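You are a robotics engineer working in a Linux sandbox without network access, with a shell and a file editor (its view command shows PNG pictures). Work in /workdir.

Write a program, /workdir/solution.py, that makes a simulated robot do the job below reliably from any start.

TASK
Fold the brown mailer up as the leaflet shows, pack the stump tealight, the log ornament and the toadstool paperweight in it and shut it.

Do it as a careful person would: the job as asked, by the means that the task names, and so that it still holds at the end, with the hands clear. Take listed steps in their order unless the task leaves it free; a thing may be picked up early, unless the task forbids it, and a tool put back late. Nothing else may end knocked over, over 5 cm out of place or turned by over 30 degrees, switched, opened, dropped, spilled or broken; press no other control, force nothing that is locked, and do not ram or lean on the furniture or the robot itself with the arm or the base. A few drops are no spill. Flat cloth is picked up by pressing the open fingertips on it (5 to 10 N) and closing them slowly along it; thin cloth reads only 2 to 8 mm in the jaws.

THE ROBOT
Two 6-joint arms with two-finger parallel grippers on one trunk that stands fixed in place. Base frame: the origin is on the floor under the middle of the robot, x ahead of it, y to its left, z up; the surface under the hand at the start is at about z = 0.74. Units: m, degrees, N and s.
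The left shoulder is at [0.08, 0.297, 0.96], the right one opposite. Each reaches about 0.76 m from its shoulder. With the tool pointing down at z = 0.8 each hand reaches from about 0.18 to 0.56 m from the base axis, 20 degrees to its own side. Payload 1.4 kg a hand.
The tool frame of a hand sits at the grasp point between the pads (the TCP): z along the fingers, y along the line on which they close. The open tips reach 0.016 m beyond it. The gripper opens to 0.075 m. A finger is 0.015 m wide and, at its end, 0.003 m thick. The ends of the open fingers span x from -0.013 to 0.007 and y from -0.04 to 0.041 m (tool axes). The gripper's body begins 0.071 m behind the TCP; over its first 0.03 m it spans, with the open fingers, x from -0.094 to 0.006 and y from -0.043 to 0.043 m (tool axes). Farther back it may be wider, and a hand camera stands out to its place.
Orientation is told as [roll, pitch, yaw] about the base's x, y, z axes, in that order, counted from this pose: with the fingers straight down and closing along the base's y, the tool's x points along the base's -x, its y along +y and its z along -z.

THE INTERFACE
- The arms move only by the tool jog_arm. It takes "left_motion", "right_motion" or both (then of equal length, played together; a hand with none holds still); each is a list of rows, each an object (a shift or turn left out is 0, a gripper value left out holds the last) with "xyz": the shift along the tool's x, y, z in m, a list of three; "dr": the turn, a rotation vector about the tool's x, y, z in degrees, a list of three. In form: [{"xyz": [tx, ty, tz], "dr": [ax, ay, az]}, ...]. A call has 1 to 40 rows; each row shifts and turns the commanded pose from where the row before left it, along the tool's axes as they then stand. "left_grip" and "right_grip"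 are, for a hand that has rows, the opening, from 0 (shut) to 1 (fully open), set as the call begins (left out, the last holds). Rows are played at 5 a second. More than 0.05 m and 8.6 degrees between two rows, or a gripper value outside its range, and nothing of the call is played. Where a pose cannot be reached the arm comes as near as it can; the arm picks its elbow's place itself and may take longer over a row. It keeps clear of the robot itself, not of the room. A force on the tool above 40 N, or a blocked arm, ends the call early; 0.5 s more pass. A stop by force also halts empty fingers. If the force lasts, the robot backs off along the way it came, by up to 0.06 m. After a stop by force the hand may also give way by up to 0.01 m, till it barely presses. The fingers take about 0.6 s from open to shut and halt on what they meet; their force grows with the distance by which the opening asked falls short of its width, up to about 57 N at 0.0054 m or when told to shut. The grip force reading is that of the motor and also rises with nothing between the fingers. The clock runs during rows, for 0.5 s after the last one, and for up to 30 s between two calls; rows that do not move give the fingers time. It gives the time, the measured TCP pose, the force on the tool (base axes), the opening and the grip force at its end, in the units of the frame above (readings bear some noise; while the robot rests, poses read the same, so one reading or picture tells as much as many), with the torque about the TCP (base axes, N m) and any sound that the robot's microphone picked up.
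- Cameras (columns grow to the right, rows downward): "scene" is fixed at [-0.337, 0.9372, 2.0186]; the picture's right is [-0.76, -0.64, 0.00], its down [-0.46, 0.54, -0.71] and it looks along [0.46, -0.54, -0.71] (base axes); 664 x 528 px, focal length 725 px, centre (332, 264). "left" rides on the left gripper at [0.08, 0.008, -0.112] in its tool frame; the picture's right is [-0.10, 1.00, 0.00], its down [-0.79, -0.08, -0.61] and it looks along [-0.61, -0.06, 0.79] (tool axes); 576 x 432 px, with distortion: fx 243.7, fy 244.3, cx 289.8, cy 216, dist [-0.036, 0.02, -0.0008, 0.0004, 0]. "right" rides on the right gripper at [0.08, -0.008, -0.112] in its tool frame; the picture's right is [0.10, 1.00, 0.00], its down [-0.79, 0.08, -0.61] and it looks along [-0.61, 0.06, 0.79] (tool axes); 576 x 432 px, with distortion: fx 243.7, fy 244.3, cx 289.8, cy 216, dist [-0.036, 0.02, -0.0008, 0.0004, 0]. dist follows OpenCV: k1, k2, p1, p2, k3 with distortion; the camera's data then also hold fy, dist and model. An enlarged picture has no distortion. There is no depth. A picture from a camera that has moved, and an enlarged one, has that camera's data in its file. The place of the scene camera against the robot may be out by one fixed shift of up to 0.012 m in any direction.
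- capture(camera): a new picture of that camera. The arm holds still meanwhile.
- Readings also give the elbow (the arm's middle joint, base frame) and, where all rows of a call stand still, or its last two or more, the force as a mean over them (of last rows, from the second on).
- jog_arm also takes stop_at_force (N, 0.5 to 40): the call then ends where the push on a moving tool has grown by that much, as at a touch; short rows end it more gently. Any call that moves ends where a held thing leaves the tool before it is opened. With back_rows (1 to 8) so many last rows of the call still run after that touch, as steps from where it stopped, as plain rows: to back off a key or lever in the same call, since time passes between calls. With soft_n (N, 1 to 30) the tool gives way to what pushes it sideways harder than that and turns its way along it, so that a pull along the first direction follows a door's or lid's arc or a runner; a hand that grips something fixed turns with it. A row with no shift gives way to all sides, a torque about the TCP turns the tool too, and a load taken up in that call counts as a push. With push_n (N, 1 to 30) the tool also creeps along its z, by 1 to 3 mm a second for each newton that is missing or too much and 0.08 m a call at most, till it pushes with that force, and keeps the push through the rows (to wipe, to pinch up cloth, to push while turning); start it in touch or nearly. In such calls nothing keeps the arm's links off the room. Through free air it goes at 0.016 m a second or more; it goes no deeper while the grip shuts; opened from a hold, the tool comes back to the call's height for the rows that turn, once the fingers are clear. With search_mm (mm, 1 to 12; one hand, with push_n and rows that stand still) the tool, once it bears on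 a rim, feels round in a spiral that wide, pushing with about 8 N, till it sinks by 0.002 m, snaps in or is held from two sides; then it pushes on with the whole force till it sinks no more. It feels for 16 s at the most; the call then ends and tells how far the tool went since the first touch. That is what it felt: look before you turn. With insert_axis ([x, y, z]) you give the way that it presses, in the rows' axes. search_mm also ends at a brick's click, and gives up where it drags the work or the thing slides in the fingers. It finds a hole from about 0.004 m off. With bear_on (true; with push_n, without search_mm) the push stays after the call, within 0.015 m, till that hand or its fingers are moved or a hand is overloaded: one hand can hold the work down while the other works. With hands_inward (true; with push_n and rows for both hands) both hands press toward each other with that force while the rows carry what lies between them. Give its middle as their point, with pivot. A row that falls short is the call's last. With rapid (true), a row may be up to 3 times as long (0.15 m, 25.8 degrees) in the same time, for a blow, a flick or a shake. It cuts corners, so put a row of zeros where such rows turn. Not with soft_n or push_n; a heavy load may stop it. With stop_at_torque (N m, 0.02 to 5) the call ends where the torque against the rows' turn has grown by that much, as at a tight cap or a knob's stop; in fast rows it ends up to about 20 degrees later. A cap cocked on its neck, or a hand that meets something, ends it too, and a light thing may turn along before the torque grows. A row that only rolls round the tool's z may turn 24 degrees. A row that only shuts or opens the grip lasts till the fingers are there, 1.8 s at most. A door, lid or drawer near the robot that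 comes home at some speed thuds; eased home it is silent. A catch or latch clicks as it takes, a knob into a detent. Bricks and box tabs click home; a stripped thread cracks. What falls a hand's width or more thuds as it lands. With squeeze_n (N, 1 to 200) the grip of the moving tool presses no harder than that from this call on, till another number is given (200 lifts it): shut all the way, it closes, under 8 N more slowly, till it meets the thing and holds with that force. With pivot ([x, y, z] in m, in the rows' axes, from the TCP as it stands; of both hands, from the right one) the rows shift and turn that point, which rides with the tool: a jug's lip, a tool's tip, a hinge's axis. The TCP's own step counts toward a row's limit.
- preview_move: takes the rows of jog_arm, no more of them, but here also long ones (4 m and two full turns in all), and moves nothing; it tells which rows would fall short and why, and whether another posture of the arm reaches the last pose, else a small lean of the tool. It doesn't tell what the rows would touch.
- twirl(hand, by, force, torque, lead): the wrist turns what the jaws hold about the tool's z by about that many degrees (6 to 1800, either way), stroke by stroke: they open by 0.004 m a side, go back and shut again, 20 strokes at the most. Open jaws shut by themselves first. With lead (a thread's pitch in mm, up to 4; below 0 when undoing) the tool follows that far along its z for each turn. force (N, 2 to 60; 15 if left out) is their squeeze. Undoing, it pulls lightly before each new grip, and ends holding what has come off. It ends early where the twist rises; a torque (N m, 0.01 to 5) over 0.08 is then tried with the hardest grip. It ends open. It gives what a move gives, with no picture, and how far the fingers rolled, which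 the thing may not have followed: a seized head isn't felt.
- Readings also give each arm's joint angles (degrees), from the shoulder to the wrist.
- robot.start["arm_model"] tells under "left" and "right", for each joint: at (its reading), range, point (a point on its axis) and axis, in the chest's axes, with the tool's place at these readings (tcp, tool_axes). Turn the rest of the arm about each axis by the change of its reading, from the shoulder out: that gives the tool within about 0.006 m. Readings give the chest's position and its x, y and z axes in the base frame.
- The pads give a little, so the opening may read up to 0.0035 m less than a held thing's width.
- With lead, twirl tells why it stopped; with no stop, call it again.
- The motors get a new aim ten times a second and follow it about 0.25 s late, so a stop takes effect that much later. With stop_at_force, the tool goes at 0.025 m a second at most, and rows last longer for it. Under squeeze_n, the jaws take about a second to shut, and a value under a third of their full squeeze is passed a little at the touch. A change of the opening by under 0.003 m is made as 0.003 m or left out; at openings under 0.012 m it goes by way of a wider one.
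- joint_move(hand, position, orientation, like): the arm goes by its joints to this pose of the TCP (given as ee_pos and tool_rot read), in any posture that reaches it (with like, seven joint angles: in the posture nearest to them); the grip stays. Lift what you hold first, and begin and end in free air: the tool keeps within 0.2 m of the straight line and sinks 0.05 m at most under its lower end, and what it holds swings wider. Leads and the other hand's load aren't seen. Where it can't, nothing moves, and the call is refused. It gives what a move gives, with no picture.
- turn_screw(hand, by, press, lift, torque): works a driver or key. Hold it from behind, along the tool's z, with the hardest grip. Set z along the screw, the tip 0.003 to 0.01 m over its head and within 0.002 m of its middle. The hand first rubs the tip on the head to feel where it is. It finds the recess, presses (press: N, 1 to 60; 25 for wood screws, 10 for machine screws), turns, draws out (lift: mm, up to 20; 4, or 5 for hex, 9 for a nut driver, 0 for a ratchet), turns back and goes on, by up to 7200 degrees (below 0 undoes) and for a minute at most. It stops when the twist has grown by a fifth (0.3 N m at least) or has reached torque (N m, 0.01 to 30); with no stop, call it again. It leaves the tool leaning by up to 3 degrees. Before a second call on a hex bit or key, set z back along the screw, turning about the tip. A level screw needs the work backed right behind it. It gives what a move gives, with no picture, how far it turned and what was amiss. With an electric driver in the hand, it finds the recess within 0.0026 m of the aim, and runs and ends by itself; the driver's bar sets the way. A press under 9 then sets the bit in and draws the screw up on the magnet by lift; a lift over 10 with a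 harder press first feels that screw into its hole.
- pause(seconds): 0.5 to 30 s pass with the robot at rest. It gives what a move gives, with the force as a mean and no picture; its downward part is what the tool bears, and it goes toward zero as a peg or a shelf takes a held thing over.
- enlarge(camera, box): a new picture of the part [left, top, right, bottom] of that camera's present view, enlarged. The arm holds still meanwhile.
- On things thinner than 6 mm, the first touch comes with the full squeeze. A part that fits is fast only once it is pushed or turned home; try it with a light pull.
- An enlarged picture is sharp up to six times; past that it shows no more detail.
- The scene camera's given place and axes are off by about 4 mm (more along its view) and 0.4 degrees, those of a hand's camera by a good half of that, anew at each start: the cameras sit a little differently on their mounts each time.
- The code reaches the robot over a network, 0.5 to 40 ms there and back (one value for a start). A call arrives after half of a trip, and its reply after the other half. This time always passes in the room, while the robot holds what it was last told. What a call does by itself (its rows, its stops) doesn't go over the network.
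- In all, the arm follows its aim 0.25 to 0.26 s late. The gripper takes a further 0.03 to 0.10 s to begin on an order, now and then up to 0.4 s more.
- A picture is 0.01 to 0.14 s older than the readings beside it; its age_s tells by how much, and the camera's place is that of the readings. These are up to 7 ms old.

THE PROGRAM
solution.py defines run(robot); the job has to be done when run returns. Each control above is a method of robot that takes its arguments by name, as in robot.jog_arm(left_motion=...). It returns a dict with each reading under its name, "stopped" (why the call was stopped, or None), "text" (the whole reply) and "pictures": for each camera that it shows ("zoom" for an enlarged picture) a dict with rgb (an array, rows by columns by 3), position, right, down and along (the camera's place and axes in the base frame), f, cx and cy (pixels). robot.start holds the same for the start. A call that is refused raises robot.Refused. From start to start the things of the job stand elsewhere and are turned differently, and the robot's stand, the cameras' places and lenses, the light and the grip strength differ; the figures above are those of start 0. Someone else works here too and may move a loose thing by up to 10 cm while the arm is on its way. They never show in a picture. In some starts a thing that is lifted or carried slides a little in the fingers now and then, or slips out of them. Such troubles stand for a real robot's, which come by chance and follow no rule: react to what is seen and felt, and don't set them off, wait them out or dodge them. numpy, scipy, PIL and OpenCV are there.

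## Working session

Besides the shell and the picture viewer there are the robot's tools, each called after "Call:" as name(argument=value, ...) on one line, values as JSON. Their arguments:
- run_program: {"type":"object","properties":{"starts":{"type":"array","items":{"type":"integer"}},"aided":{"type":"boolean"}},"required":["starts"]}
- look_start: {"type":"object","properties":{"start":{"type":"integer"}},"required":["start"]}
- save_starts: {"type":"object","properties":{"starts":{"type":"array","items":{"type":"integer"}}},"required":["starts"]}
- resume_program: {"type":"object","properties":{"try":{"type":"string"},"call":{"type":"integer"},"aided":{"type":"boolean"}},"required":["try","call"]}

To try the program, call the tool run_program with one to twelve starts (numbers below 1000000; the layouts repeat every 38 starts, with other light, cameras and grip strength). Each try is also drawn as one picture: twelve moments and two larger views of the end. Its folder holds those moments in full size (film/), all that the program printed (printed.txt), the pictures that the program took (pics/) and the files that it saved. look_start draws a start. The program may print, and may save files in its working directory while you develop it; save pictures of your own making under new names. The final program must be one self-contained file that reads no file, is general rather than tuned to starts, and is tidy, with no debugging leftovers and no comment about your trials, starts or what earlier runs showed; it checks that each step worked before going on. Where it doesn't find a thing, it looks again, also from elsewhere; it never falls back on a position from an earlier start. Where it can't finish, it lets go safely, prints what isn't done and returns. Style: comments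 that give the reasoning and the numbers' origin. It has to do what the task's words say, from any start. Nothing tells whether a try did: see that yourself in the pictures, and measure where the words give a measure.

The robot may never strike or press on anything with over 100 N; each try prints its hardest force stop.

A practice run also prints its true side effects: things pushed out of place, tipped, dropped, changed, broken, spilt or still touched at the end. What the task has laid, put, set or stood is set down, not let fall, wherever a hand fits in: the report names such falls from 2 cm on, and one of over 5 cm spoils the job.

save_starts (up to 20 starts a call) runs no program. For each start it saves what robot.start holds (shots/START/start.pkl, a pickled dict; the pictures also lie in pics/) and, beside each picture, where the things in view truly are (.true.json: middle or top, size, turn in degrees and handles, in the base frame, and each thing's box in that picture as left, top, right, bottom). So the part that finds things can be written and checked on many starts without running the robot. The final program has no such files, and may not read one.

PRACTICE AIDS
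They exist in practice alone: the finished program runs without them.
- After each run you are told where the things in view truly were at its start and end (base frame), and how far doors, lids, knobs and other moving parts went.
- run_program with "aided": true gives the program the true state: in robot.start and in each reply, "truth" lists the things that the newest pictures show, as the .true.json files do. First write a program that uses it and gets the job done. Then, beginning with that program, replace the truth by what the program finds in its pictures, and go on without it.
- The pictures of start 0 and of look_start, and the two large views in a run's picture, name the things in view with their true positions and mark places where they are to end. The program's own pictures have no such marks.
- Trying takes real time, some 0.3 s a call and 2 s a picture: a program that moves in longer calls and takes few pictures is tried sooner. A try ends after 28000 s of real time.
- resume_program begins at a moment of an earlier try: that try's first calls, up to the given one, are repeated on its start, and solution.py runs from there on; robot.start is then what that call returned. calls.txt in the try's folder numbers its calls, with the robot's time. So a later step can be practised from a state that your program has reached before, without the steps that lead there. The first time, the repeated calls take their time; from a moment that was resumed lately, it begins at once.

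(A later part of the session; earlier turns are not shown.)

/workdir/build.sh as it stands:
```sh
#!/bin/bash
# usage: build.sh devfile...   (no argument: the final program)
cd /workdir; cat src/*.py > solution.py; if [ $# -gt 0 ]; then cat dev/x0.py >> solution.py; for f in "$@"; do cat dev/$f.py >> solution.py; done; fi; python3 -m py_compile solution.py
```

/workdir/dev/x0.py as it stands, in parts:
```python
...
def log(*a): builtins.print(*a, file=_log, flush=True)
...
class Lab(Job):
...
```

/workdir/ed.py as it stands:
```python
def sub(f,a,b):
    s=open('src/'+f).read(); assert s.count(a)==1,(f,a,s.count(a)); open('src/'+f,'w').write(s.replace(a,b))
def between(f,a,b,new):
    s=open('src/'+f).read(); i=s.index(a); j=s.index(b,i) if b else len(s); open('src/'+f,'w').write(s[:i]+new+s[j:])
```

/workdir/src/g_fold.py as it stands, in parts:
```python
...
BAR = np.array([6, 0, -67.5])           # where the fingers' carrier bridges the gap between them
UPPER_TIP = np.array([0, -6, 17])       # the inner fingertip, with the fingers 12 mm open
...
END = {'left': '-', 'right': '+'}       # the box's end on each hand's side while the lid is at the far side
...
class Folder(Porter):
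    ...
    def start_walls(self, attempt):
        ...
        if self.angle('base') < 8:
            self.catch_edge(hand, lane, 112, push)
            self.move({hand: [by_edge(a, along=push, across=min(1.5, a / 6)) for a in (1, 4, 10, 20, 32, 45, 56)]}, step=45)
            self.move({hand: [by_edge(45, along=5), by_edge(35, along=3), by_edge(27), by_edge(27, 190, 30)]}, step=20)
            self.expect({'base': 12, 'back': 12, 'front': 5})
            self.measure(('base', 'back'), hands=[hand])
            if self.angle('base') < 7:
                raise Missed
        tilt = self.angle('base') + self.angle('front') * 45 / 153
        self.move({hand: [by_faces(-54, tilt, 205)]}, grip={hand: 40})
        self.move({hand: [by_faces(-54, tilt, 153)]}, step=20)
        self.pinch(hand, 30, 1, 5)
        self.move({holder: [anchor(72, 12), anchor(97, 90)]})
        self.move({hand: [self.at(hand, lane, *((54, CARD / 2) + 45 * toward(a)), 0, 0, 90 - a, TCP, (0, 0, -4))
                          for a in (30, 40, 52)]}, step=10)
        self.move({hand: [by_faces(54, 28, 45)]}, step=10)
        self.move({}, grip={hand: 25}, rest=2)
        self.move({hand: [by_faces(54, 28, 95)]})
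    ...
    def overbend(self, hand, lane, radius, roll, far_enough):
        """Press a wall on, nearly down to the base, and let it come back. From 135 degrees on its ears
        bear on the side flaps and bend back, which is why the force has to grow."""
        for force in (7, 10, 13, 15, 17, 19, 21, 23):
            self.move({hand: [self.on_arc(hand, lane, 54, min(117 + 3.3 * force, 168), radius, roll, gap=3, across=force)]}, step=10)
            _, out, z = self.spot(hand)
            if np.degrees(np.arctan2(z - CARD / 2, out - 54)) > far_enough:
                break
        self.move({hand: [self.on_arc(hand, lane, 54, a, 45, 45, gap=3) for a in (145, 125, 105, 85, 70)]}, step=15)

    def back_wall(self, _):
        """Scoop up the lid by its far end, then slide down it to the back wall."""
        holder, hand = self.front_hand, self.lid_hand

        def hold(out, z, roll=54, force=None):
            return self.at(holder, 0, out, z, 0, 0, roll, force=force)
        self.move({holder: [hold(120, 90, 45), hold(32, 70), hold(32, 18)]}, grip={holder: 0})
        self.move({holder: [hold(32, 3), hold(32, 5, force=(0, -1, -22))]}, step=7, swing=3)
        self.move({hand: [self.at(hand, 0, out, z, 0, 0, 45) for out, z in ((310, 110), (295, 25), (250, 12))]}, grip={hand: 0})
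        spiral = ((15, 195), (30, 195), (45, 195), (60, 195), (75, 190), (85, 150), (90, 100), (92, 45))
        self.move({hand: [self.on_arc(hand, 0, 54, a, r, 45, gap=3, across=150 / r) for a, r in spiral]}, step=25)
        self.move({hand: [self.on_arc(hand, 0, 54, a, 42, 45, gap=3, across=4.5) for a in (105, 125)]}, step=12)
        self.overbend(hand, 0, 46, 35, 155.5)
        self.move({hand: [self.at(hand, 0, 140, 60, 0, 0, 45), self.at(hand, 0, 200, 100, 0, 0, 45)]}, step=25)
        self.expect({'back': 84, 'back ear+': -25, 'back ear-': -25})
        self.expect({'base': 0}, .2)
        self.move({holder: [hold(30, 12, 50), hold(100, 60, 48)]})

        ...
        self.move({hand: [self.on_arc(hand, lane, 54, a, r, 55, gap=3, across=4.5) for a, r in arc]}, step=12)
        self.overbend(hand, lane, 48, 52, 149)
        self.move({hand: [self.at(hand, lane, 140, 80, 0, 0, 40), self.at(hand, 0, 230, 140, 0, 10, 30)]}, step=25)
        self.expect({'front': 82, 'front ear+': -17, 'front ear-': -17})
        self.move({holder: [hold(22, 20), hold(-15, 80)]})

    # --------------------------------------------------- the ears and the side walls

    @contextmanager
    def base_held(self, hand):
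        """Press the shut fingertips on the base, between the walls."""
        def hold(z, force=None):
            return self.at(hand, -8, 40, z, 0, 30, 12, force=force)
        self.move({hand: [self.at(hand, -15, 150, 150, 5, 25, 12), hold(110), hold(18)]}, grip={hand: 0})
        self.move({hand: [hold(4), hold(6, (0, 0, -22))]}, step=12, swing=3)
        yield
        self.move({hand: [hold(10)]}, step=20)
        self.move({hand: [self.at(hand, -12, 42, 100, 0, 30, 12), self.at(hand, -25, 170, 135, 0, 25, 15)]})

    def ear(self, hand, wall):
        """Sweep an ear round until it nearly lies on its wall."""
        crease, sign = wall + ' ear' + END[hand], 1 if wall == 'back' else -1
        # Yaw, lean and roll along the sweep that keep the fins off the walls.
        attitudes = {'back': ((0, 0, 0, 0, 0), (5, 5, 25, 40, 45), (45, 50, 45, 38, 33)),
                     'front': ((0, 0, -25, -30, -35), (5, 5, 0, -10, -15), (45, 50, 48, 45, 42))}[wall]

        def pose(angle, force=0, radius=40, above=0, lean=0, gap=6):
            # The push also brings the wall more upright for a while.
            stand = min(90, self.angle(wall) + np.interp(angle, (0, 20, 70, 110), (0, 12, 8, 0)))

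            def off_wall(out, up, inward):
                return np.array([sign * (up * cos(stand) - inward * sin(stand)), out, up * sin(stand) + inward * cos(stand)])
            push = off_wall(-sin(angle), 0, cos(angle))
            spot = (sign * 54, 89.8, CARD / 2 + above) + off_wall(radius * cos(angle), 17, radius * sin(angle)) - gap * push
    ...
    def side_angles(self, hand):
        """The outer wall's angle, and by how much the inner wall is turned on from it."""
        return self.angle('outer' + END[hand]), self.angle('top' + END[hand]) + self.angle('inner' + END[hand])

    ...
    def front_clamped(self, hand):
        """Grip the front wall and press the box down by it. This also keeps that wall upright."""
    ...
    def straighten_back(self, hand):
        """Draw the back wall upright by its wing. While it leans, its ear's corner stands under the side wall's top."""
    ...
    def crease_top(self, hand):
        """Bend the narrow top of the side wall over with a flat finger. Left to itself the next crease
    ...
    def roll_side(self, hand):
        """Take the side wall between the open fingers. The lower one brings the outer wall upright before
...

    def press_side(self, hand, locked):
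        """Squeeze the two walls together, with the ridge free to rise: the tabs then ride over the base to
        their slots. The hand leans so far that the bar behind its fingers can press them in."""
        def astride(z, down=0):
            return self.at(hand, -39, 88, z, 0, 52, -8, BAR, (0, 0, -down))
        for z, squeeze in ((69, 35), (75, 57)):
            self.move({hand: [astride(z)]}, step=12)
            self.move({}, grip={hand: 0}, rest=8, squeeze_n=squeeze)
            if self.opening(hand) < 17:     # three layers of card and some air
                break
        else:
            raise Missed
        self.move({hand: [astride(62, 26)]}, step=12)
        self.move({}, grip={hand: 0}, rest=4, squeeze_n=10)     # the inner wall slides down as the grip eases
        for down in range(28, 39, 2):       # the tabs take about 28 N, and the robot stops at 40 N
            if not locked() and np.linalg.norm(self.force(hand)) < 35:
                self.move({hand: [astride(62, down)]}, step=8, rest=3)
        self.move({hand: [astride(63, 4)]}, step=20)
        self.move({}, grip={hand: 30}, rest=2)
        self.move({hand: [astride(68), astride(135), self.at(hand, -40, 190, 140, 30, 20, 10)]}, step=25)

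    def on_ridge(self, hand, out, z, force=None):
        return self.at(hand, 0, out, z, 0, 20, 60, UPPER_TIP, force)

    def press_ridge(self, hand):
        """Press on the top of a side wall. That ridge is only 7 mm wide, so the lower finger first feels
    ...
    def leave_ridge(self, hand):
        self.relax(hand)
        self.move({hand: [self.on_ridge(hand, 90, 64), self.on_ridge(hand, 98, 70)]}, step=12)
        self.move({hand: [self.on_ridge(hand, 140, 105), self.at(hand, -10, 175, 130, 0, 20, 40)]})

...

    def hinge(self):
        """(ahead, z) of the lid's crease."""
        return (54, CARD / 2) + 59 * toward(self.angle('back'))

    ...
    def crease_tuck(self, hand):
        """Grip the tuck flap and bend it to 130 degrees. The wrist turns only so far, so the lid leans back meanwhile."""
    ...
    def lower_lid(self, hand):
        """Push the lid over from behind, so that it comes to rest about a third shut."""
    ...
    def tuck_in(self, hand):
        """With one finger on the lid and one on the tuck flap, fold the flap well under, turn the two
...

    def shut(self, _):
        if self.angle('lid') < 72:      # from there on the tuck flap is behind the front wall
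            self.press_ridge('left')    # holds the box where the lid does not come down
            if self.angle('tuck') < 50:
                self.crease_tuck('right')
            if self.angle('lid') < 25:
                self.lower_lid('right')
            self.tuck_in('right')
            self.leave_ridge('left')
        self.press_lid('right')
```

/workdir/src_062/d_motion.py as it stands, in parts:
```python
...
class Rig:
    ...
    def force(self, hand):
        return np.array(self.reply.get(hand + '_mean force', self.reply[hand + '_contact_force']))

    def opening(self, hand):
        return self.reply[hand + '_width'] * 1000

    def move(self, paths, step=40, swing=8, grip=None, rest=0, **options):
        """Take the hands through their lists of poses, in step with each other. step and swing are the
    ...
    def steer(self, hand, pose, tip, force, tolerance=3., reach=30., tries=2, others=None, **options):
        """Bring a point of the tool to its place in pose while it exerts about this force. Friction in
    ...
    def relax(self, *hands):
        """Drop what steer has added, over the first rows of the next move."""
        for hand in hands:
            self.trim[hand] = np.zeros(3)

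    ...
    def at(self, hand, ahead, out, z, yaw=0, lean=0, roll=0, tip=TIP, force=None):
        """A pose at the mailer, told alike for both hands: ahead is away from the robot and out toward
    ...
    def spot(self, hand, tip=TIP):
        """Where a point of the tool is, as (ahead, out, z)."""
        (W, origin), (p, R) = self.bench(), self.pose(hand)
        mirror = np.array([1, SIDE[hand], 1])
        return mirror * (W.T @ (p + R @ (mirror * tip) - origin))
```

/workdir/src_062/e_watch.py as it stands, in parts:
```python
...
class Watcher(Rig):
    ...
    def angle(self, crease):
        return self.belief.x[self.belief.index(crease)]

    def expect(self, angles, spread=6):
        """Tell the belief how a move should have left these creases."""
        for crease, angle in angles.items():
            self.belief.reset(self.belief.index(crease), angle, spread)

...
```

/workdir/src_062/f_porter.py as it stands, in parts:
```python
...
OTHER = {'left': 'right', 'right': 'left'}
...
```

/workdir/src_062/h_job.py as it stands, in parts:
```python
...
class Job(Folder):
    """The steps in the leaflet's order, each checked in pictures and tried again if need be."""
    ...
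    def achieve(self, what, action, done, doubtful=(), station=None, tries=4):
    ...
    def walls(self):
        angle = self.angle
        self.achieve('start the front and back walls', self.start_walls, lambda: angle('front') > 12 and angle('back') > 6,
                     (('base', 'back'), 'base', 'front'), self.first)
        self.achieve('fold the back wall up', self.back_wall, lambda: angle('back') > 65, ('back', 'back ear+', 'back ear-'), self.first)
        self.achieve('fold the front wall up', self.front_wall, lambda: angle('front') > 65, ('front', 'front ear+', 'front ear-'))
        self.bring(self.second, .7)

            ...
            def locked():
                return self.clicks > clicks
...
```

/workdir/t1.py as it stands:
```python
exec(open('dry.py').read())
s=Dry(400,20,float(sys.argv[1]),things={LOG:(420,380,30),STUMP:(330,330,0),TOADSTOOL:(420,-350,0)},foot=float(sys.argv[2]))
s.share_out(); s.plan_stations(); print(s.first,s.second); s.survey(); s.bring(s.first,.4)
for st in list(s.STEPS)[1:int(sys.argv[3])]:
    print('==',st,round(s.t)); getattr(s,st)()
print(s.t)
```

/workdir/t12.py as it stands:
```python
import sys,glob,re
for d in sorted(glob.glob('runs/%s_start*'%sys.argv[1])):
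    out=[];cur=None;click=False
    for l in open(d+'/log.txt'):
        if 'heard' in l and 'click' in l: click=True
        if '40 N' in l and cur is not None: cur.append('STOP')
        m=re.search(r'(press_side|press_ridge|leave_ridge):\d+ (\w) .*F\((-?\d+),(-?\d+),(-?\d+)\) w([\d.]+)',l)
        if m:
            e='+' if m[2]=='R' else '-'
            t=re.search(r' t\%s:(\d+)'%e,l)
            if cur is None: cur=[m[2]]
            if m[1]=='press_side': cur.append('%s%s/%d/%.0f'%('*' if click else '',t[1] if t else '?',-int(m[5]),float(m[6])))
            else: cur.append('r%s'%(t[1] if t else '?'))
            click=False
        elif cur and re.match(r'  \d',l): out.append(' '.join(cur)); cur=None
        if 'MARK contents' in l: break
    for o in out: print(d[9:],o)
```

```bash
cd /workdir; cat ed.py; cat > /tmp/e1.py <<'E'
exec(open('ed.py').read())
sub('g_fold.py',"        tilt = self.angle('base') + self.angle('front') * 45 / 153\n",
 "        tilt = max(12, self.angle('base') + self.angle('front') * 45 / 153)     # any lower, and a finger meets the table\n")
sub('g_fold.py',"for force in (7, 10, 13, 15, 17, 19, 21, 23):","for force in (7, 10, 13, 15, 17, 19, 21, 23, 25):")
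sub('g_fold.py',"def back_wall(self, _):","def back_wall(self, far_enough, _):")
sub('g_fold.py',"self.overbend(hand, 0, 46, 35, 155.5)","self.overbend(hand, 0, 46, 35, far_enough)")
sub('h_job.py',"""        self.achieve('fold the back wall up', self.back_wall, lambda: angle('back') > 65, ('back', 'back ear+', 'back ear-'), self.first)
""","""        # The back wall has to stand within 8 degrees of upright, or its ears jam under the side walls' tops.
        # The finger feels its angle only roughly; the ears show it, as they are left bent back 2 degrees for each one.
        ears = 'back ear+', 'back ear-'
        for far_enough in (158, 162, 168):
            self.achieve('fold the back wall up', partial(self.back_wall, far_enough), lambda: angle('back') > 65, ('back', *ears), self.first)
            if np.mean([angle(ear) for ear in ears]) < -21:
                break
""")
between('g_fold.py',"    def press_side(self, hand, locked):","    def on_ridge(self",'''    def over_side(self, hand, z, down=0):
        """Astride a side wall, leaning so far that the bar behind the fingers can press on it, at height z."""
        return self.at(hand, -39, 88, z, 0, 52, -8, BAR, (0, 0, -down))

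    def press_side(self, hand, locked):
        """Squeeze the two walls together, with the ridge free to rise: the tabs then ride over the base to
        their slots, and the bar presses them in."""
        for z, squeeze in ((69, 35), (75, 57)):
            self.move({hand: [self.over_side(hand, z)]}, step=12)
            self.move({}, grip={hand: 0}, rest=8, squeeze_n=squeeze)
            if self.opening(hand) < 17:     # three layers of card and some air
                break
        else:
            raise Missed
        self.move({hand: [self.over_side(hand, 62, 26)]}, step=12)
        self.move({}, grip={hand: 0}, rest=4, squeeze_n=10)     # the inner wall slides down as the grip eases
        for down in range(28, 39, 2):       # the tabs take about 28 N, and the robot stops at 40 N
            if not locked() and np.linalg.norm(self.force(hand)) < 35:
                self.move({hand: [self.over_side(hand, 62, down)]}, step=8, rest=3)
        self.move({hand: [self.over_side(hand, 63, 4)]}, step=20)

    def seat_side(self, hand):
        """The tabs click while the wall's top is still 10 degrees short of level. It goes on down once
        the fingers no longer squeeze it."""
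        self.move({}, grip={hand: 17}, rest=2)
        self.move({hand: [self.over_side(hand, 62, 24)]}, step=12, rest=2)
        self.seated.add(hand)
        self.move({hand: [self.over_side(hand, 63, 4)]}, step=20)

    def lock_side(self, hand, locked, _):
        """Roll an inner wall down and press it home. locked tells whether its tabs have clicked."""
        end = END[hand]
        way_out = [self.over_side(hand, 68), self.over_side(hand, 135), self.at(hand, -40, 190, 140, 30, 20, 10)]
        with self.front_clamped(OTHER[hand]):
            if locked() and self.angle('outer' + end) > 80:
                self.move({hand: way_out[::-1]}, grip={hand: 30}, step=25)
            else:
                if self.angle('back') < 82:
                    self.straighten_back(hand)
                if self.side_angles(hand)[1] < 55:
                    self.crease_top(hand)
                self.roll_side(hand)
                try:
                    self.press_side(hand, locked)
                finally:                    # the click counts even if the move was stopped after it
                    if locked():
                        self.expect({panel + end: 90 for panel in ('outer', 'top', 'inner', 'front ear', 'back ear')} | {'back': 88}, 2)
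            if locked():
                self.seat_side(hand)
            self.move({}, grip={hand: 30}, rest=2)
            self.move({hand: way_out}, step=25)

    # -------------------------------------------------------------------- the lid

''')
between('g_fold.py',"    def on_ridge(self","    def hinge(self):",'')
sub('g_fold.py',"    def shut(self, _):",'''    @contextmanager
    def ridge_held(self, hand):
        """Hold the box down by the top of a side wall, where the lid does not come. That ridge is only 7 mm
        wide, so the lower finger first feels for the wall's outer face, which sets the upper one right."""
        def on_ridge(out, z, force=None):
            return self.at(hand, 0, out, z, 0, 20, 60, UPPER_TIP, force)
        self.move({hand: [self.at(hand, -10, 175, 120, 0, 20, 45), on_ridge(106, 80)]}, grip={hand: 12})
        self.steer(hand, on_ridge(97, 67), UPPER_TIP, (0, 0, 0), 2, step=10)
        self.move({hand: [on_ridge(86, 67), on_ridge(86, 57)]}, step=5)
        self.move({hand: [on_ridge(88, 62, (0, -3, -22))]}, step=7, swing=3)
        if self.spot(hand, UPPER_TIP)[2] < 52:
            raise Missed
        yield
        self.relax(hand)
        self.move({hand: [on_ridge(90, 64), on_ridge(98, 70)]}, step=12)
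        self.move({hand: [on_ridge(140, 105), self.at(hand, -10, 175, 130, 0, 20, 40)]})

    def shut(self, _):''')
sub('g_fold.py',"""            self.press_ridge('left')    # holds the box where the lid does not come down
            if self.angle('tuck') < 50:
                self.crease_tuck('right')
            if self.angle('lid') < 25:
                self.lower_lid('right')
            self.tuck_in('right')
            self.leave_ridge('left')
""","""            with self.ridge_held('left'):
                if self.angle('tuck') < 50:
                    self.crease_tuck('right')
                if self.angle('lid') < 25:
                    self.lower_lid('right')
                self.tuck_in('right')
""")
E
python3 /tmp/e1.py; diff src_062/g_fold.py src/g_fold.py | wc -l; sed -n '/def seat_side/,/def wing/p' src/g_fold.py; ./build.sh none; python3 t1.py 20 700 8 | grep -E "joint|arms|j5|rror"
```

```text
def sub(f,a,b):
    s=open('src/'+f).read(); assert s.count(a)==1,(f,a,s.count(a)); open('src/'+f,'w').write(s.replace(a,b))
def between(f,a,b,new):
    s=open('src/'+f).read(); i=s.index(a); j=s.index(b,i) if b else len(s); open('src/'+f,'w').write(s[:i]+new+s[j:])
118
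    def seat_side(self, hand):
        """The tabs click while the wall's top is still 10 degrees short of level. It goes on down once
        the fingers no longer squeeze it."""
        self.move({}, grip={hand: 17}, rest=2)
        self.move({hand: [self.over_side(hand, 62, 24)]}, step=12, rest=2)
        self.seated.add(hand)
        self.move({hand: [self.over_side(hand, 63, 4)]}, step=20)

    def lock_side(self, hand, locked, _):
        """Roll an inner wall down and press it home. locked tells whether its tabs have clicked."""
        end = END[hand]
        way_out = [self.over_side(hand, 68), self.over_side(hand, 135), self.at(hand, -40, 190, 140, 30, 20, 10)]
        with self.front_clamped(OTHER[hand]):
            if locked() and self.angle('outer' + end) > 80:
                self.move({hand: way_out[::-1]}, grip={hand: 30}, step=25)
            else:
                if self.angle('back') < 82:
                    self.straighten_back(hand)
                if self.side_angles(hand)[1] < 55:
                    self.crease_top(hand)
                self.roll_side(hand)
                try:
                    self.press_side(hand, locked)
                finally:                    # the click counts even if the move was stopped after it
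                    if locked():
                        self.expect({panel + end: 90 for panel in ('outer', 'top', 'inner', 'front ear', 'back ear')} | {'back': 88}, 2)
            if locked():
                self.seat_side(hand)
            self.move({}, grip={hand: 30}, rest=2)
            self.move({hand: way_out}, step=25)

    # -------------------------------------------------------------------- the lid

    def hinge(self):
        """(ahead, z) of the lid's crease."""
        return (54, CARD / 2) + 59 * toward(self.angle('back'))

    def wing(self, hand, _):
overbend:222 arms 36 (1 j5/plate)
```

```bash
cd /workdir; cat > dev/lowback.py <<'E'
def _bw(s, far_enough, k):
    if far_enough == 158 and int(s.robot.start['left_ee_pos'][0] * 1e4) % 3 == 0: far_enough = 147; log('LOWBACK')
    Job.back_wall(s, far_enough, k)
Lab.back_wall = _bw
E
./build.sh lowback; sed -i 's/(press_side|press_ridge|leave_ridge)/(press_side|seat_side|lock_side)/' t12.py; sed -i "s/t='RETRY(%s %s#%s)'/t='RETRY(%s %s#%s)'/" S
```

```text
(no output)
```

Call:
run_program(starts=[1005,1007,1013,1014,1015,1016,1017,1018,1019,1020,1021,1022], aided=true)

```text
start 1005: the program ran to its end; ended at 670 s after 455 calls; force stops 0; side effects: none; picture: runs/067_start1005/film.png
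truly, at the start (base frame, m): brown mailer middle [0.407, 0.131, 0.741], turned 176.0 degrees; stump tealight middle [0.396, 0.419, 0.75], turned 46.0 degrees; brown mailer inside top [0.407, 0.127, 0.743], turned 176.0 degrees; log ornament middle [0.639, 0.258, 0.75], turned -26.0 degrees; toadstool paperweight middle [0.38, -0.246, 0.75], turned -31.0 degrees; brown mailer right lid wing middle [0.293, -0.028, 0.741], turned to 0.0 degrees (shut 90.0, open 0.0); brown mailer right back ear middle [0.288, 0.056, 0.741], turned to 0.0 degrees (shut 90.0, open 0.0); brown mailer lid middle [0.396, -0.034, 0.741], turned to -0.0 degrees (shut 90.0, open 0.0); brown mailer tuck flap middle [0.391, -0.112, 0.741], turned to -0.0 degrees (shut 90.0, open 0.0); brown mailer back wall middle [0.402, 0.047, 0.741], turned to -0.0 degrees (shut 90.0, open 0.0); brown mailer right front ear middle [0.3, 0.22, 0.741], turned to -0.0 degrees (shut 90.0, open 0.0); brown mailer right outer wall middle [0.285, 0.139, 0.741], turned to -0.0 degrees (shut 90.0, open 0.0); brown mailer right wall top middle [0.252, 0.141, 0.741], turned to -0.0 degrees (shut 90.0, open 0.0); brown mailer right inner wall middle [0.22, 0.143, 0.741], turned to -0.0 degrees (shut 90.0, open 0.0); brown mailer front wall middle [0.413, 0.214, 0.741], turned to 0.0 degrees (shut 90.0, open 0.0); brown mailer left lid wing middle [0.499, -0.042, 0.741], turned to 0.0 degrees (shut 90.0, open 0.0)
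truly, at the end (base frame, m): brown mailer middle [0.434, 0.001, 0.741], turned -90.0 degrees; brown mailer right wall top middle [0.433, -0.089, 0.8], turned to 92.9 degrees (shut 90.0, open 0.0); brown mailer left wall top middle [0.434, 0.091, 0.8], turned to 93.7 degrees (shut 90.0, open 0.0); brown mailer left outer wall middle [0.434, 0.095, 0.771], turned to 89.5 degrees (shut 90.0, open 0.0); brown mailer right outer wall middle [0.433, -0.092, 0.771], turned to 89.5 degrees (shut 90.0, open 0.0); brown mailer right front ear middle [0.403, -0.089, 0.77], turned to 89.5 degrees (shut 90.0, open 0.0); brown mailer right lid wing middle [0.434, -0.079, 0.777], turned to 94.8 degrees (shut 90.0, open 0.0); brown mailer left lid wing middle [0.435, 0.081, 0.777], turned to 94.6 degrees (shut 90.0, open 0.0); brown mailer right inner wall middle [0.433, -0.085, 0.771], turned to 86.4 degrees (shut 90.0, open 0.0); brown mailer left inner wall middle [0.434, 0.087, 0.771], turned to 85.6 degrees (shut 90.0, open 0.0); brown mailer lid middle [0.434, 0.001, 0.798], turned to 91.4 degrees (shut 90.0, open 0.0); brown mailer front wall middle [0.379, 0.001, 0.771], turned to 89.2 degrees (shut 90.0, open 0.0); brown mailer tuck flap middle [0.382, 0.001, 0.77], turned to 88.2 degrees (shut 90.0, open 0.0); brown mailer back wall middle [0.487, 0.001, 0.771], turned to 91.1 degrees (shut 90.0, open 0.0); mailer leaflet middle [0.808, 0.08, 0.873], turned -93.0 degrees
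truly, parts that move: brown mailer right lid wing turns from 90 (shut) to 0 (open) degrees: 0 at the start, 0 to 172 on the way, 94.8 at the end; brown mailer right back ear turns from 90 (shut) to 0 (open) degrees: 0 at the start, -56.6 to 160.6 on the way, 89.5 at the end; brown mailer lid turns from 90 (shut) to 0 (open) degrees: -0 at the start, -37 to 91.4 on the way, 91.4 at the end; brown mailer tuck flap turns from 90 (shut) to 0 (open) degrees: -0 at the start, -1 to 127.4 on the way, 88.2 at the end; brown mailer back wall turns from 90 (shut) to 0 (open) degrees: -0 at the start, -0 to 154.7 on the way, 91.1 at the end; brown mailer right front ear turns from 90 (shut) to 0 (open) degrees: -0 at the start, -26 to 172 on the way, 89.5 at the end; brown mailer right outer wall turns from 90 (shut) to 0 (open) degrees: -0 at the start, -0 to 95.6 on the way, 89.5 at the end; brown mailer right wall top turns from 90 (shut) to 0 (open) degrees: -0 at the start, -0 to 95 on the way, 92.9 at the end

start 1007: the program ran to its end; ended at 690 s after 466 calls; force stops 0; side effects: none; picture: runs/067_start1007/film.png
truly, at the start (base frame, m): brown mailer middle [0.323, -0.065, 0.741], turned -18.0 degrees; stump tealight middle [0.444, 0.26, 0.75], turned 160.0 degrees; brown mailer inside top [0.324, -0.061, 0.743], turned -18.0 degrees; log ornament middle [0.253, 0.433, 0.75], turned -161.0 degrees; toadstool paperweight middle [0.469, -0.253, 0.75], turned -12.0 degrees; brown mailer front wall middle [0.297, -0.144, 0.741], turned to 0.0 degrees (shut 90.0, open 0.0); brown mailer tuck flap middle [0.398, 0.167, 0.741], turned to -0.0 degrees (shut 90.0, open 0.0); brown mailer left lid wing middle [0.276, 0.125, 0.741], turned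 to 0.0 degrees (shut 90.0, open 0.0); brown mailer lid middle [0.374, 0.093, 0.741], turned to -0.0 degrees (shut 90.0, open 0.0); brown mailer left front ear middle [0.19, -0.108, 0.741], turned to -0.0 degrees (shut 90.0, open 0.0); brown mailer right front ear middle [0.406, -0.178, 0.741], turned to -0.0 degrees (shut 90.0, open 0.0); brown mailer left outer wall middle [0.206, -0.027, 0.741], turned to -0.0 degrees (shut 90.0, open 0.0); brown mailer right outer wall middle [0.44, -0.103, 0.741], turned to -0.0 degrees (shut 90.0, open 0.0); brown mailer back wall middle [0.349, 0.015, 0.741], turned to -0.0 degrees (shut 90.0, open 0.0); brown mailer left wall top middle [0.175, -0.017, 0.741], turned to -0.0 degrees (shut 90.0, open 0.0); brown mailer right wall top middle [0.471, -0.113, 0.741], turned to 0.0 degrees (shut 90.0, open 0.0)
truly, at the end (base frame, m): brown mailer middle [0.434, -0.006, 0.741], turned -91.0 degrees; brown mailer right wall top middle [0.433, -0.096, 0.8], turned to 92.9 degrees (shut 90.0, open 0.0); brown mailer left wall top middle [0.435, 0.084, 0.8], turned to 93.5 degrees (shut 90.0, open 0.0); brown mailer right outer wall middle [0.433, -0.099, 0.771], turned to 89.5 degrees (shut 90.0, open 0.0); brown mailer right front ear middle [0.402, -0.096, 0.77], turned to 89.5 degrees (shut 90.0, open 0.0); brown mailer left outer wall middle [0.435, 0.088, 0.771], turned to 89.5 degrees (shut 90.0, open 0.0); brown mailer left front ear middle [0.404, 0.085, 0.77], turned to 89.5 degrees (shut 90.0, open 0.0); brown mailer right lid wing middle [0.434, -0.086, 0.777], turned to 95.4 degrees (shut 90.0, open 0.0); brown mailer right inner wall middle [0.433, -0.092, 0.771], turned to 86.4 degrees (shut 90.0, open 0.0); brown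 mailer left lid wing middle [0.436, 0.075, 0.777], turned to 94.5 degrees (shut 90.0, open 0.0); brown mailer left inner wall middle [0.435, 0.081, 0.771], turned to 85.8 degrees (shut 90.0, open 0.0); brown mailer lid middle [0.434, -0.006, 0.798], turned to 91.4 degrees (shut 90.0, open 0.0); brown mailer front wall middle [0.38, -0.005, 0.771], turned to 89.3 degrees (shut 90.0, open 0.0); brown mailer tuck flap middle [0.383, -0.005, 0.77], turned to 88.1 degrees (shut 90.0, open 0.0); brown mailer back wall middle [0.487, -0.006, 0.771], turned to 91.1 degrees (shut 90.0, open 0.0); mailer leaflet middle [0.705, -0.033, 0.873], turned -93.0 degrees
truly, parts that move: brown mailer front wall turns from 90 (shut) to 0 (open) degrees: 0 at the start, -0.1 to 149.2 on the way, 89.3 at the end; brown mailer tuck flap turns from 90 (shut) to 0 (open) degrees: -0 at the start, -0 to 126.4 on the way, 88.1 at the end; brown mailer left lid wing turns from 90 (shut) to 0 (open) degrees: 0 at the start, 0 to 172 on the way, 94.5 at the end; brown mailer lid turns from 90 (shut) to 0 (open) degrees: -0 at the start, -36.4 to 91.4 on the way, 91.4 at the end; brown mailer left front ear turns from 90 (shut) to 0 (open) degrees: -0 at the start, -34.9 to 172 on the way, 89.5 at the end; brown mailer right front ear turns from 90 (shut) to 0 (open) degrees: -0 at the start, -34.9 to 172 on the way, 89.5 at the end; brown mailer left outer wall turns from 90 (shut) to 0 (open) degrees: -0 at the start, -0 to 92.3 on the way, 89.5 at the end; brown mailer right outer wall turns from 90 (shut) to 0 (open) degrees: -0 at the start, -0 to 92.9 on the way, 89.5 at the end

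start 1013: the program ran to its end; ended at 755 s after 505 calls; force stops 0; side effects: none; picture: runs/067_start1013/film.png
truly, at the start (base frame, m): brown mailer middle [0.375, 0.024, 0.741], turned -74.0 degrees; stump tealight middle [0.395, 0.351, 0.75], turned 171.0 degrees; brown mailer inside top [0.379, 0.025, 0.743], turned -74.0 degrees; log ornament middle [0.594, 0.3, 0.75], turned 91.0 degrees; toadstool paperweight middle [0.539, -0.203, 0.75], turned -149.0 degrees; brown mailer front wall middle [0.295, 0.002, 0.741], turned to -0.0 degrees (shut 90.0, open 0.0); brown mailer right front ear middle [0.326, -0.108, 0.741], turned to -0.0 degrees (shut 90.0, open 0.0); brown mailer right outer wall middle [0.408, -0.095, 0.741], turned to -0.0 degrees (shut 90.0, open 0.0); brown mailer right wall top middle [0.417, -0.126, 0.741], turned to 0.0 degrees (shut 90.0, open 0.0); brown mailer left front ear middle [0.265, 0.111, 0.741], turned to -0.0 degrees (shut 90.0, open 0.0); brown mailer right inner wall middle [0.425, -0.157, 0.741], turned to 0.0 degrees (shut 90.0, open 0.0); brown mailer left outer wall middle [0.342, 0.142, 0.741], turned to -0.0 degrees (shut 90.0, open 0.0); brown mailer back wall middle [0.456, 0.046, 0.741], turned to -0.0 degrees (shut 90.0, open 0.0); brown mailer right back ear middle [0.485, -0.064, 0.741], turned to 0.0 degrees (shut 90.0, open 0.0); brown mailer left wall top middle [0.333, 0.174, 0.741], turned to 0.0 degrees (shut 90.0, open 0.0); brown mailer left back ear middle [0.424, 0.155, 0.741], turned to 0.0 degrees (shut 90.0, open 0.0)
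truly, at the end (base frame, m): brown mailer middle [0.425, 0.001, 0.741], turned -89.0 degrees; brown mailer left wall top middle [0.423, 0.091, 0.8], turned to 93.4 degrees (shut 90.0, open 0.0); brown mailer right wall top middle [0.427, -0.09, 0.8], turned to 92.8 degrees (shut 90.0, open 0.0); brown mailer left outer wall middle [0.423, 0.094, 0.771], turned to 89.5 degrees (shut 90.0, open 0.0); brown mailer right outer wall middle [0.427, -0.093, 0.771], turned to 89.5 degrees (shut 90.0, open 0.0); brown mailer right front ear middle [0.396, -0.09, 0.77], turned to 89.5 degrees (shut 90.0, open 0.0); brown mailer left lid wing middle [0.424, 0.081, 0.777], turned to 94.9 degrees (shut 90.0, open 0.0); brown mailer left inner wall middle [0.423, 0.087, 0.771], turned to 85.9 degrees (shut 90.0, open 0.0); brown mailer right lid wing middle [0.428, -0.08, 0.777], turned to 94.5 degrees (shut 90.0, open 0.0); brown mailer right inner wall middle [0.427, -0.086, 0.771], turned to 86.5 degrees (shut 90.0, open 0.0); brown mailer lid middle [0.425, 0.001, 0.798], turned to 91.4 degrees (shut 90.0, open 0.0); brown mailer front wall middle [0.371, -0.001, 0.771], turned to 89.2 degrees (shut 90.0, open 0.0); brown mailer tuck flap middle [0.374, -0.001, 0.77], turned to 88.2 degrees (shut 90.0, open 0.0); brown mailer back wall middle [0.478, 0.002, 0.771], turned to 91.2 degrees (shut 90.0, open 0.0); mailer leaflet middle [0.747, 0.0, 0.873], turned -95.0 degrees
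truly, parts that move: brown mailer front wall turns from 90 (shut) to 0 (open) degrees: -0 at the start, -0.1 to 145.2 on the way, 89.2 at the end; brown mailer right front ear turns from 90 (shut) to 0 (open) degrees: -0 at the start, -22.8 to 172 on the way, 89.5 at the end; brown mailer right outer wall turns from 90 (shut) to 0 (open) degrees: -0 at the start, -0 to 94.8 on the way, 89.5 at the end; brown mailer right wall top turns from 90 (shut) to 0 (open) degrees: 0 at the start, 0 to 99.1 on the way, 92.8 at the end; brown mailer left front ear turns from 90 (shut) to 0 (open) degrees: -0 at the start, -22.8 to 172 on the way, 89.5 at the end; brown mailer right inner wall turns from 90 (shut) to 0 (open) degrees: 0 at the start, -0.1 to 110.7 on the way, 86.5 at the end; brown mailer left outer wall turns from 90 (shut) to 0 (open) degrees: -0 at the start, -0 to 95.9 on the way, 89.5 at the end; brown mailer back wall turns from 90 (shut) to 0 (open) degrees: -0 at the start, -0 to 160.2 on the way, 91.2 at the end

start 1014: the program ran to its end; ended at 728 s after 480 calls; force stops 0; side effects: none; picture: runs/067_start1014/film.png
truly, at the start (base frame, m): brown mailer middle [0.385, 0.05, 0.741], turned -97.0 degrees; stump tealight middle [0.339, 0.505, 0.75], turned -36.0 degrees; brown mailer inside top [0.389, 0.05, 0.743], turned -97.0 degrees; log ornament middle [0.329, 0.342, 0.75], turned -90.0 degrees; toadstool paperweight middle [0.46, -0.2, 0.75], turned 174.0 degrees; resin scale middle [0.43, -0.67, 0.887], turned -90.0 degrees; brown mailer left front ear middle [0.317, 0.172, 0.741], turned to -0.0 degrees (shut 90.0, open 0.0); brown mailer left inner wall middle [0.407, 0.237, 0.741], turned to 0.0 degrees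 (shut 90.0, open 0.0); brown mailer left wall top middle [0.403, 0.205, 0.741], turned to 0.0 degrees (shut 90.0, open 0.0); brown mailer left outer wall middle [0.399, 0.172, 0.741], turned to -0.0 degrees (shut 90.0, open 0.0); brown mailer front wall middle [0.302, 0.06, 0.741], turned to 0.0 degrees (shut 90.0, open 0.0); brown mailer left back ear middle [0.48, 0.153, 0.741], turned to 0.0 degrees (shut 90.0, open 0.0); brown mailer right inner wall middle [0.363, -0.137, 0.741], turned to 0.0 degrees (shut 90.0, open 0.0); brown mailer right wall top middle [0.367, -0.105, 0.741], turned to 0.0 degrees (shut 90.0, open 0.0); brown mailer back wall middle [0.468, 0.04, 0.741], turned to -0.0 degrees (shut 90.0, open 0.0); brown mailer left lid wing middle [0.562, 0.134, 0.741], turned to 0.0 degrees (shut 90.0, open 0.0)
truly, at the end (base frame, m): brown mailer right wall top middle [0.436, -0.091, 0.8], turned to 92.9 degrees (shut 90.0, open 0.0); brown mailer left wall top middle [0.434, 0.089, 0.8], turned to 93.4 degrees (shut 90.0, open 0.0); brown mailer right outer wall middle [0.436, -0.095, 0.771], turned to 89.5 degrees (shut 90.0, open 0.0); brown mailer left outer wall middle [0.434, 0.092, 0.771], turned to 89.5 degrees (shut 90.0, open 0.0); brown mailer right lid wing middle [0.437, -0.081, 0.777], turned to 95.0 degrees (shut 90.0, open 0.0); brown mailer right inner wall middle [0.436, -0.087, 0.771], turned to 86.4 degrees (shut 90.0, open 0.0); brown mailer left front ear middle [0.404, 0.089, 0.77], turned to 89.5 degrees (shut 90.0, open 0.0); brown mailer left lid wing middle [0.435, 0.079, 0.777], turned to 95.1 degrees (shut 90.0, open 0.0); brown mailer left inner wall middle [0.434, 0.085, 0.771], turned to 85.9 degrees (shut 90.0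, open 0.0); brown mailer lid middle [0.436, -0.001, 0.798], turned to 91.4 degrees (shut 90.0, open 0.0); brown mailer front wall middle [0.381, -0.002, 0.771], turned to 89.3 degrees (shut 90.0, open 0.0); brown mailer tuck flap middle [0.384, -0.002, 0.77], turned to 88.1 degrees (shut 90.0, open 0.0); brown mailer back wall middle [0.489, 0.0, 0.771], turned to 91.1 degrees (shut 90.0, open 0.0); mailer leaflet middle [0.763, 0.165, 0.873], turned -77.0 degrees
truly, parts that move: brown mailer left front ear turns from 90 (shut) to 0 (open) degrees: -0 at the start, -39.7 to 172 on the way, 89.5 at the end; brown mailer left inner wall turns from 90 (shut) to 0 (open) degrees: 0 at the start, 0 to 110.7 on the way, 85.9 at the end; brown mailer left wall top turns from 90 (shut) to 0 (open) degrees: 0 at the start, 0 to 98 on the way, 93.4 at the end; brown mailer left outer wall turns from 90 (shut) to 0 (open) degrees: -0 at the start, -0 to 92.3 on the way, 89.5 at the end; brown mailer front wall turns from 90 (shut) to 0 (open) degrees: 0 at the start, -0.1 to 150.8 on the way, 89.3 at the end; brown mailer left back ear turns from 90 (shut) to 0 (open) degrees: 0 at the start, -63 to 172 on the way, 89.5 at the end; brown mailer right inner wall turns from 90 (shut) to 0 (open) degrees: 0 at the start, 0 to 111.3 on the way, 86.4 at the end; brown mailer right wall top turns from 90 (shut) to 0 (open) degrees: 0 at the start, 0 to 98.2 on the way, 92.9 at the end

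start 1015: the program ran to its end; ended at 750 s after 510 calls; force stops 0; side effects: none; picture: runs/067_start1015/film.png
truly, at the start (base frame, m): brown mailer middle [0.35, 0.102, 0.741], turned -80.0 degrees; stump tealight middle [0.568, 0.289, 0.75], turned -173.0 degrees; brown mailer inside top [0.354, 0.102, 0.743], turned -80.0 degrees; log ornament middle [0.376, 0.467, 0.75], turned 124.0 degrees; toadstool paperweight middle [0.473, -0.163, 0.75], turned -138.0 degrees; brown mailer right front ear middle [0.288, -0.024, 0.741], turned to -0.0 degrees (shut 90.0, open 0.0); brown mailer front wall middle [0.268, 0.088, 0.741], turned to -0.0 degrees (shut 90.0, open 0.0); brown mailer right outer wall middle [0.371, -0.02, 0.741], turned to -0.0 degrees (shut 90.0, open 0.0); brown mailer right wall top middle [0.376, -0.052, 0.741], turned to 0.0 degrees (shut 90.0, open 0.0); brown mailer right inner wall middle [0.382, -0.084, 0.741], turned to 0.0 degrees (shut 90.0, open 0.0); brown mailer right back ear middle [0.45, 0.003, 0.741], turned to 0.0 degrees (shut 90.0, open 0.0); brown mailer left wall top middle [0.324, 0.255, 0.741], turned to 0.0 degrees (shut 90.0, open 0.0); brown mailer left inner wall middle [0.319, 0.287, 0.741], turned to 0.0 degrees (shut 90.0, open 0.0); brown mailer left outer wall middle [0.33, 0.223, 0.741], turned to -0.0 degrees (shut 90.0, open 0.0); brown mailer back wall middle [0.433, 0.116, 0.741], turned to -0.0 degrees (shut 90.0, open 0.0); brown mailer left front ear middle [0.25, 0.2, 0.741], turned to -0.0 degrees (shut 90.0, open 0.0)
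truly, at the end (base frame, m): brown mailer middle [0.43, 0.005, 0.741], turned -89.0 degrees; brown mailer right wall top middle [0.432, -0.085, 0.8], turned to 93.1 degrees (shut 90.0, open 0.0); brown mailer left wall top middle [0.428, 0.095, 0.8], turned to 93.3 degrees (shut 90.0, open 0.0); brown mailer right outer wall middle [0.432, -0.089, 0.771], turned to 89.5 degrees (shut 90.0, open 0.0); brown mailer right front ear middle [0.401, -0.086, 0.77], turned to 89.5 degrees (shut 90.0, open 0.0); brown mailer right lid wing middle [0.433, -0.075, 0.777], turned to 95.2 degrees (shut 90.0, open 0.0); brown mailer right inner wall middle [0.432, -0.081, 0.771], turned to 86.2 degrees (shut 90.0, open 0.0); brown mailer left outer wall middle [0.428, 0.098, 0.771], turned to 89.5 degrees (shut 90.0, open 0.0); brown mailer left front ear middle [0.398, 0.094, 0.77], turned to 89.5 degrees (shut 90.0, open 0.0); brown mailer left lid wing middle [0.43, 0.085, 0.777], turned to 94.6 degrees (shut 90.0, open 0.0); brown mailer left inner wall middle [0.429, 0.091, 0.771], turned to 86.0 degrees (shut 90.0, open 0.0); brown mailer lid middle [0.431, 0.005, 0.798], turned to 91.4 degrees (shut 90.0, open 0.0); brown mailer front wall middle [0.376, 0.004, 0.771], turned to 89.2 degrees (shut 90.0, open 0.0); brown mailer tuck flap middle [0.379, 0.004, 0.77], turned to 88.2 degrees (shut 90.0, open 0.0); brown mailer back wall middle [0.484, 0.006, 0.771], turned to 91.1 degrees (shut 90.0, open 0.0); mailer leaflet middle [0.784, 0.125, 0.873], turned -88.0 degrees
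truly, parts that move: brown mailer right front ear turns from 90 (shut) to 0 (open) degrees: -0 at the start, -33.8 to 172 on the way, 89.5 at the end; brown mailer front wall turns from 90 (shut) to 0 (open) degrees: -0 at the start, -0.1 to 148.8 on the way, 89.2 at the end; brown mailer right outer wall turns from 90 (shut) to 0 (open) degrees: -0 at the start, -0 to 96.8 on the way, 89.5 at the end; brown mailer right wall top turns from 90 (shut) to 0 (open) degrees: 0 at the start, 0 to 98.9 on the way, 93.1 at the end; brown mailer right inner wall turns from 90 (shut) to 0 (open) degrees: 0 at the start, -0.1 to 110.9 on the way, 86.2 at the end; brown mailer right back ear turns from 90 (shut) to 0 (open) degrees: 0 at the start, -71.4 to 166.4 on the way, 89.5 at the end; brown mailer left wall top turns from 90 (shut) to 0 (open) degrees: 0 at the start, 0 to 98.8 on the way, 93.3 at the end; brown mailer left inner wall turns from 90 (shut) to 0 (open) degrees: 0 at the start, 0 to 114.1 on the way, 86 at the end

start 1016: the program ran to its end; ended at 723 s after 486 calls; force stops 0; side effects: none; picture: runs/067_start1016/film.png
truly, at the start (base frame, m): brown mailer middle [0.481, 0.062, 0.741], turned -60.0 degrees; stump tealight middle [0.449, 0.503, 0.75], turned -50.0 degrees; brown mailer inside top [0.485, 0.064, 0.743], turned -60.0 degrees; log ornament middle [0.366, 0.322, 0.75], turned -38.0 degrees; toadstool paperweight middle [0.414, -0.226, 0.75], turned -53.0 degrees; brown mailer left inner wall middle [0.387, 0.225, 0.741], turned to 0.0 degrees (shut 90.0, open 0.0); brown mailer left wall top middle [0.403, 0.197, 0.741], turned to 0.0 degrees (shut 90.0, open 0.0); brown mailer left front ear middle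 [0.353, 0.119, 0.741], turned to -0.0 degrees (shut 90.0, open 0.0); brown mailer left outer wall middle [0.419, 0.168, 0.741], turned to -0.0 degrees (shut 90.0, open 0.0); brown mailer front wall middle [0.409, 0.02, 0.741], turned to -0.0 degrees (shut 90.0, open 0.0); brown mailer left back ear middle [0.495, 0.201, 0.741], turned to 0.0 degrees (shut 90.0, open 0.0); brown mailer right front ear middle [0.467, -0.078, 0.741], turned to -0.0 degrees (shut 90.0, open 0.0); brown mailer left lid wing middle [0.573, 0.235, 0.741], turned to 0.0 degrees (shut 90.0, open 0.0); brown mailer back wall middle [0.554, 0.104, 0.741], turned to -0.0 degrees (shut 90.0, open 0.0); brown mailer right outer wall middle [0.543, -0.044, 0.741], turned to -0.0 degrees (shut 90.0, open 0.0); brown mailer right wall top middle [0.559, -0.073, 0.741], turned to 0.0 degrees (shut 90.0, open 0.0)
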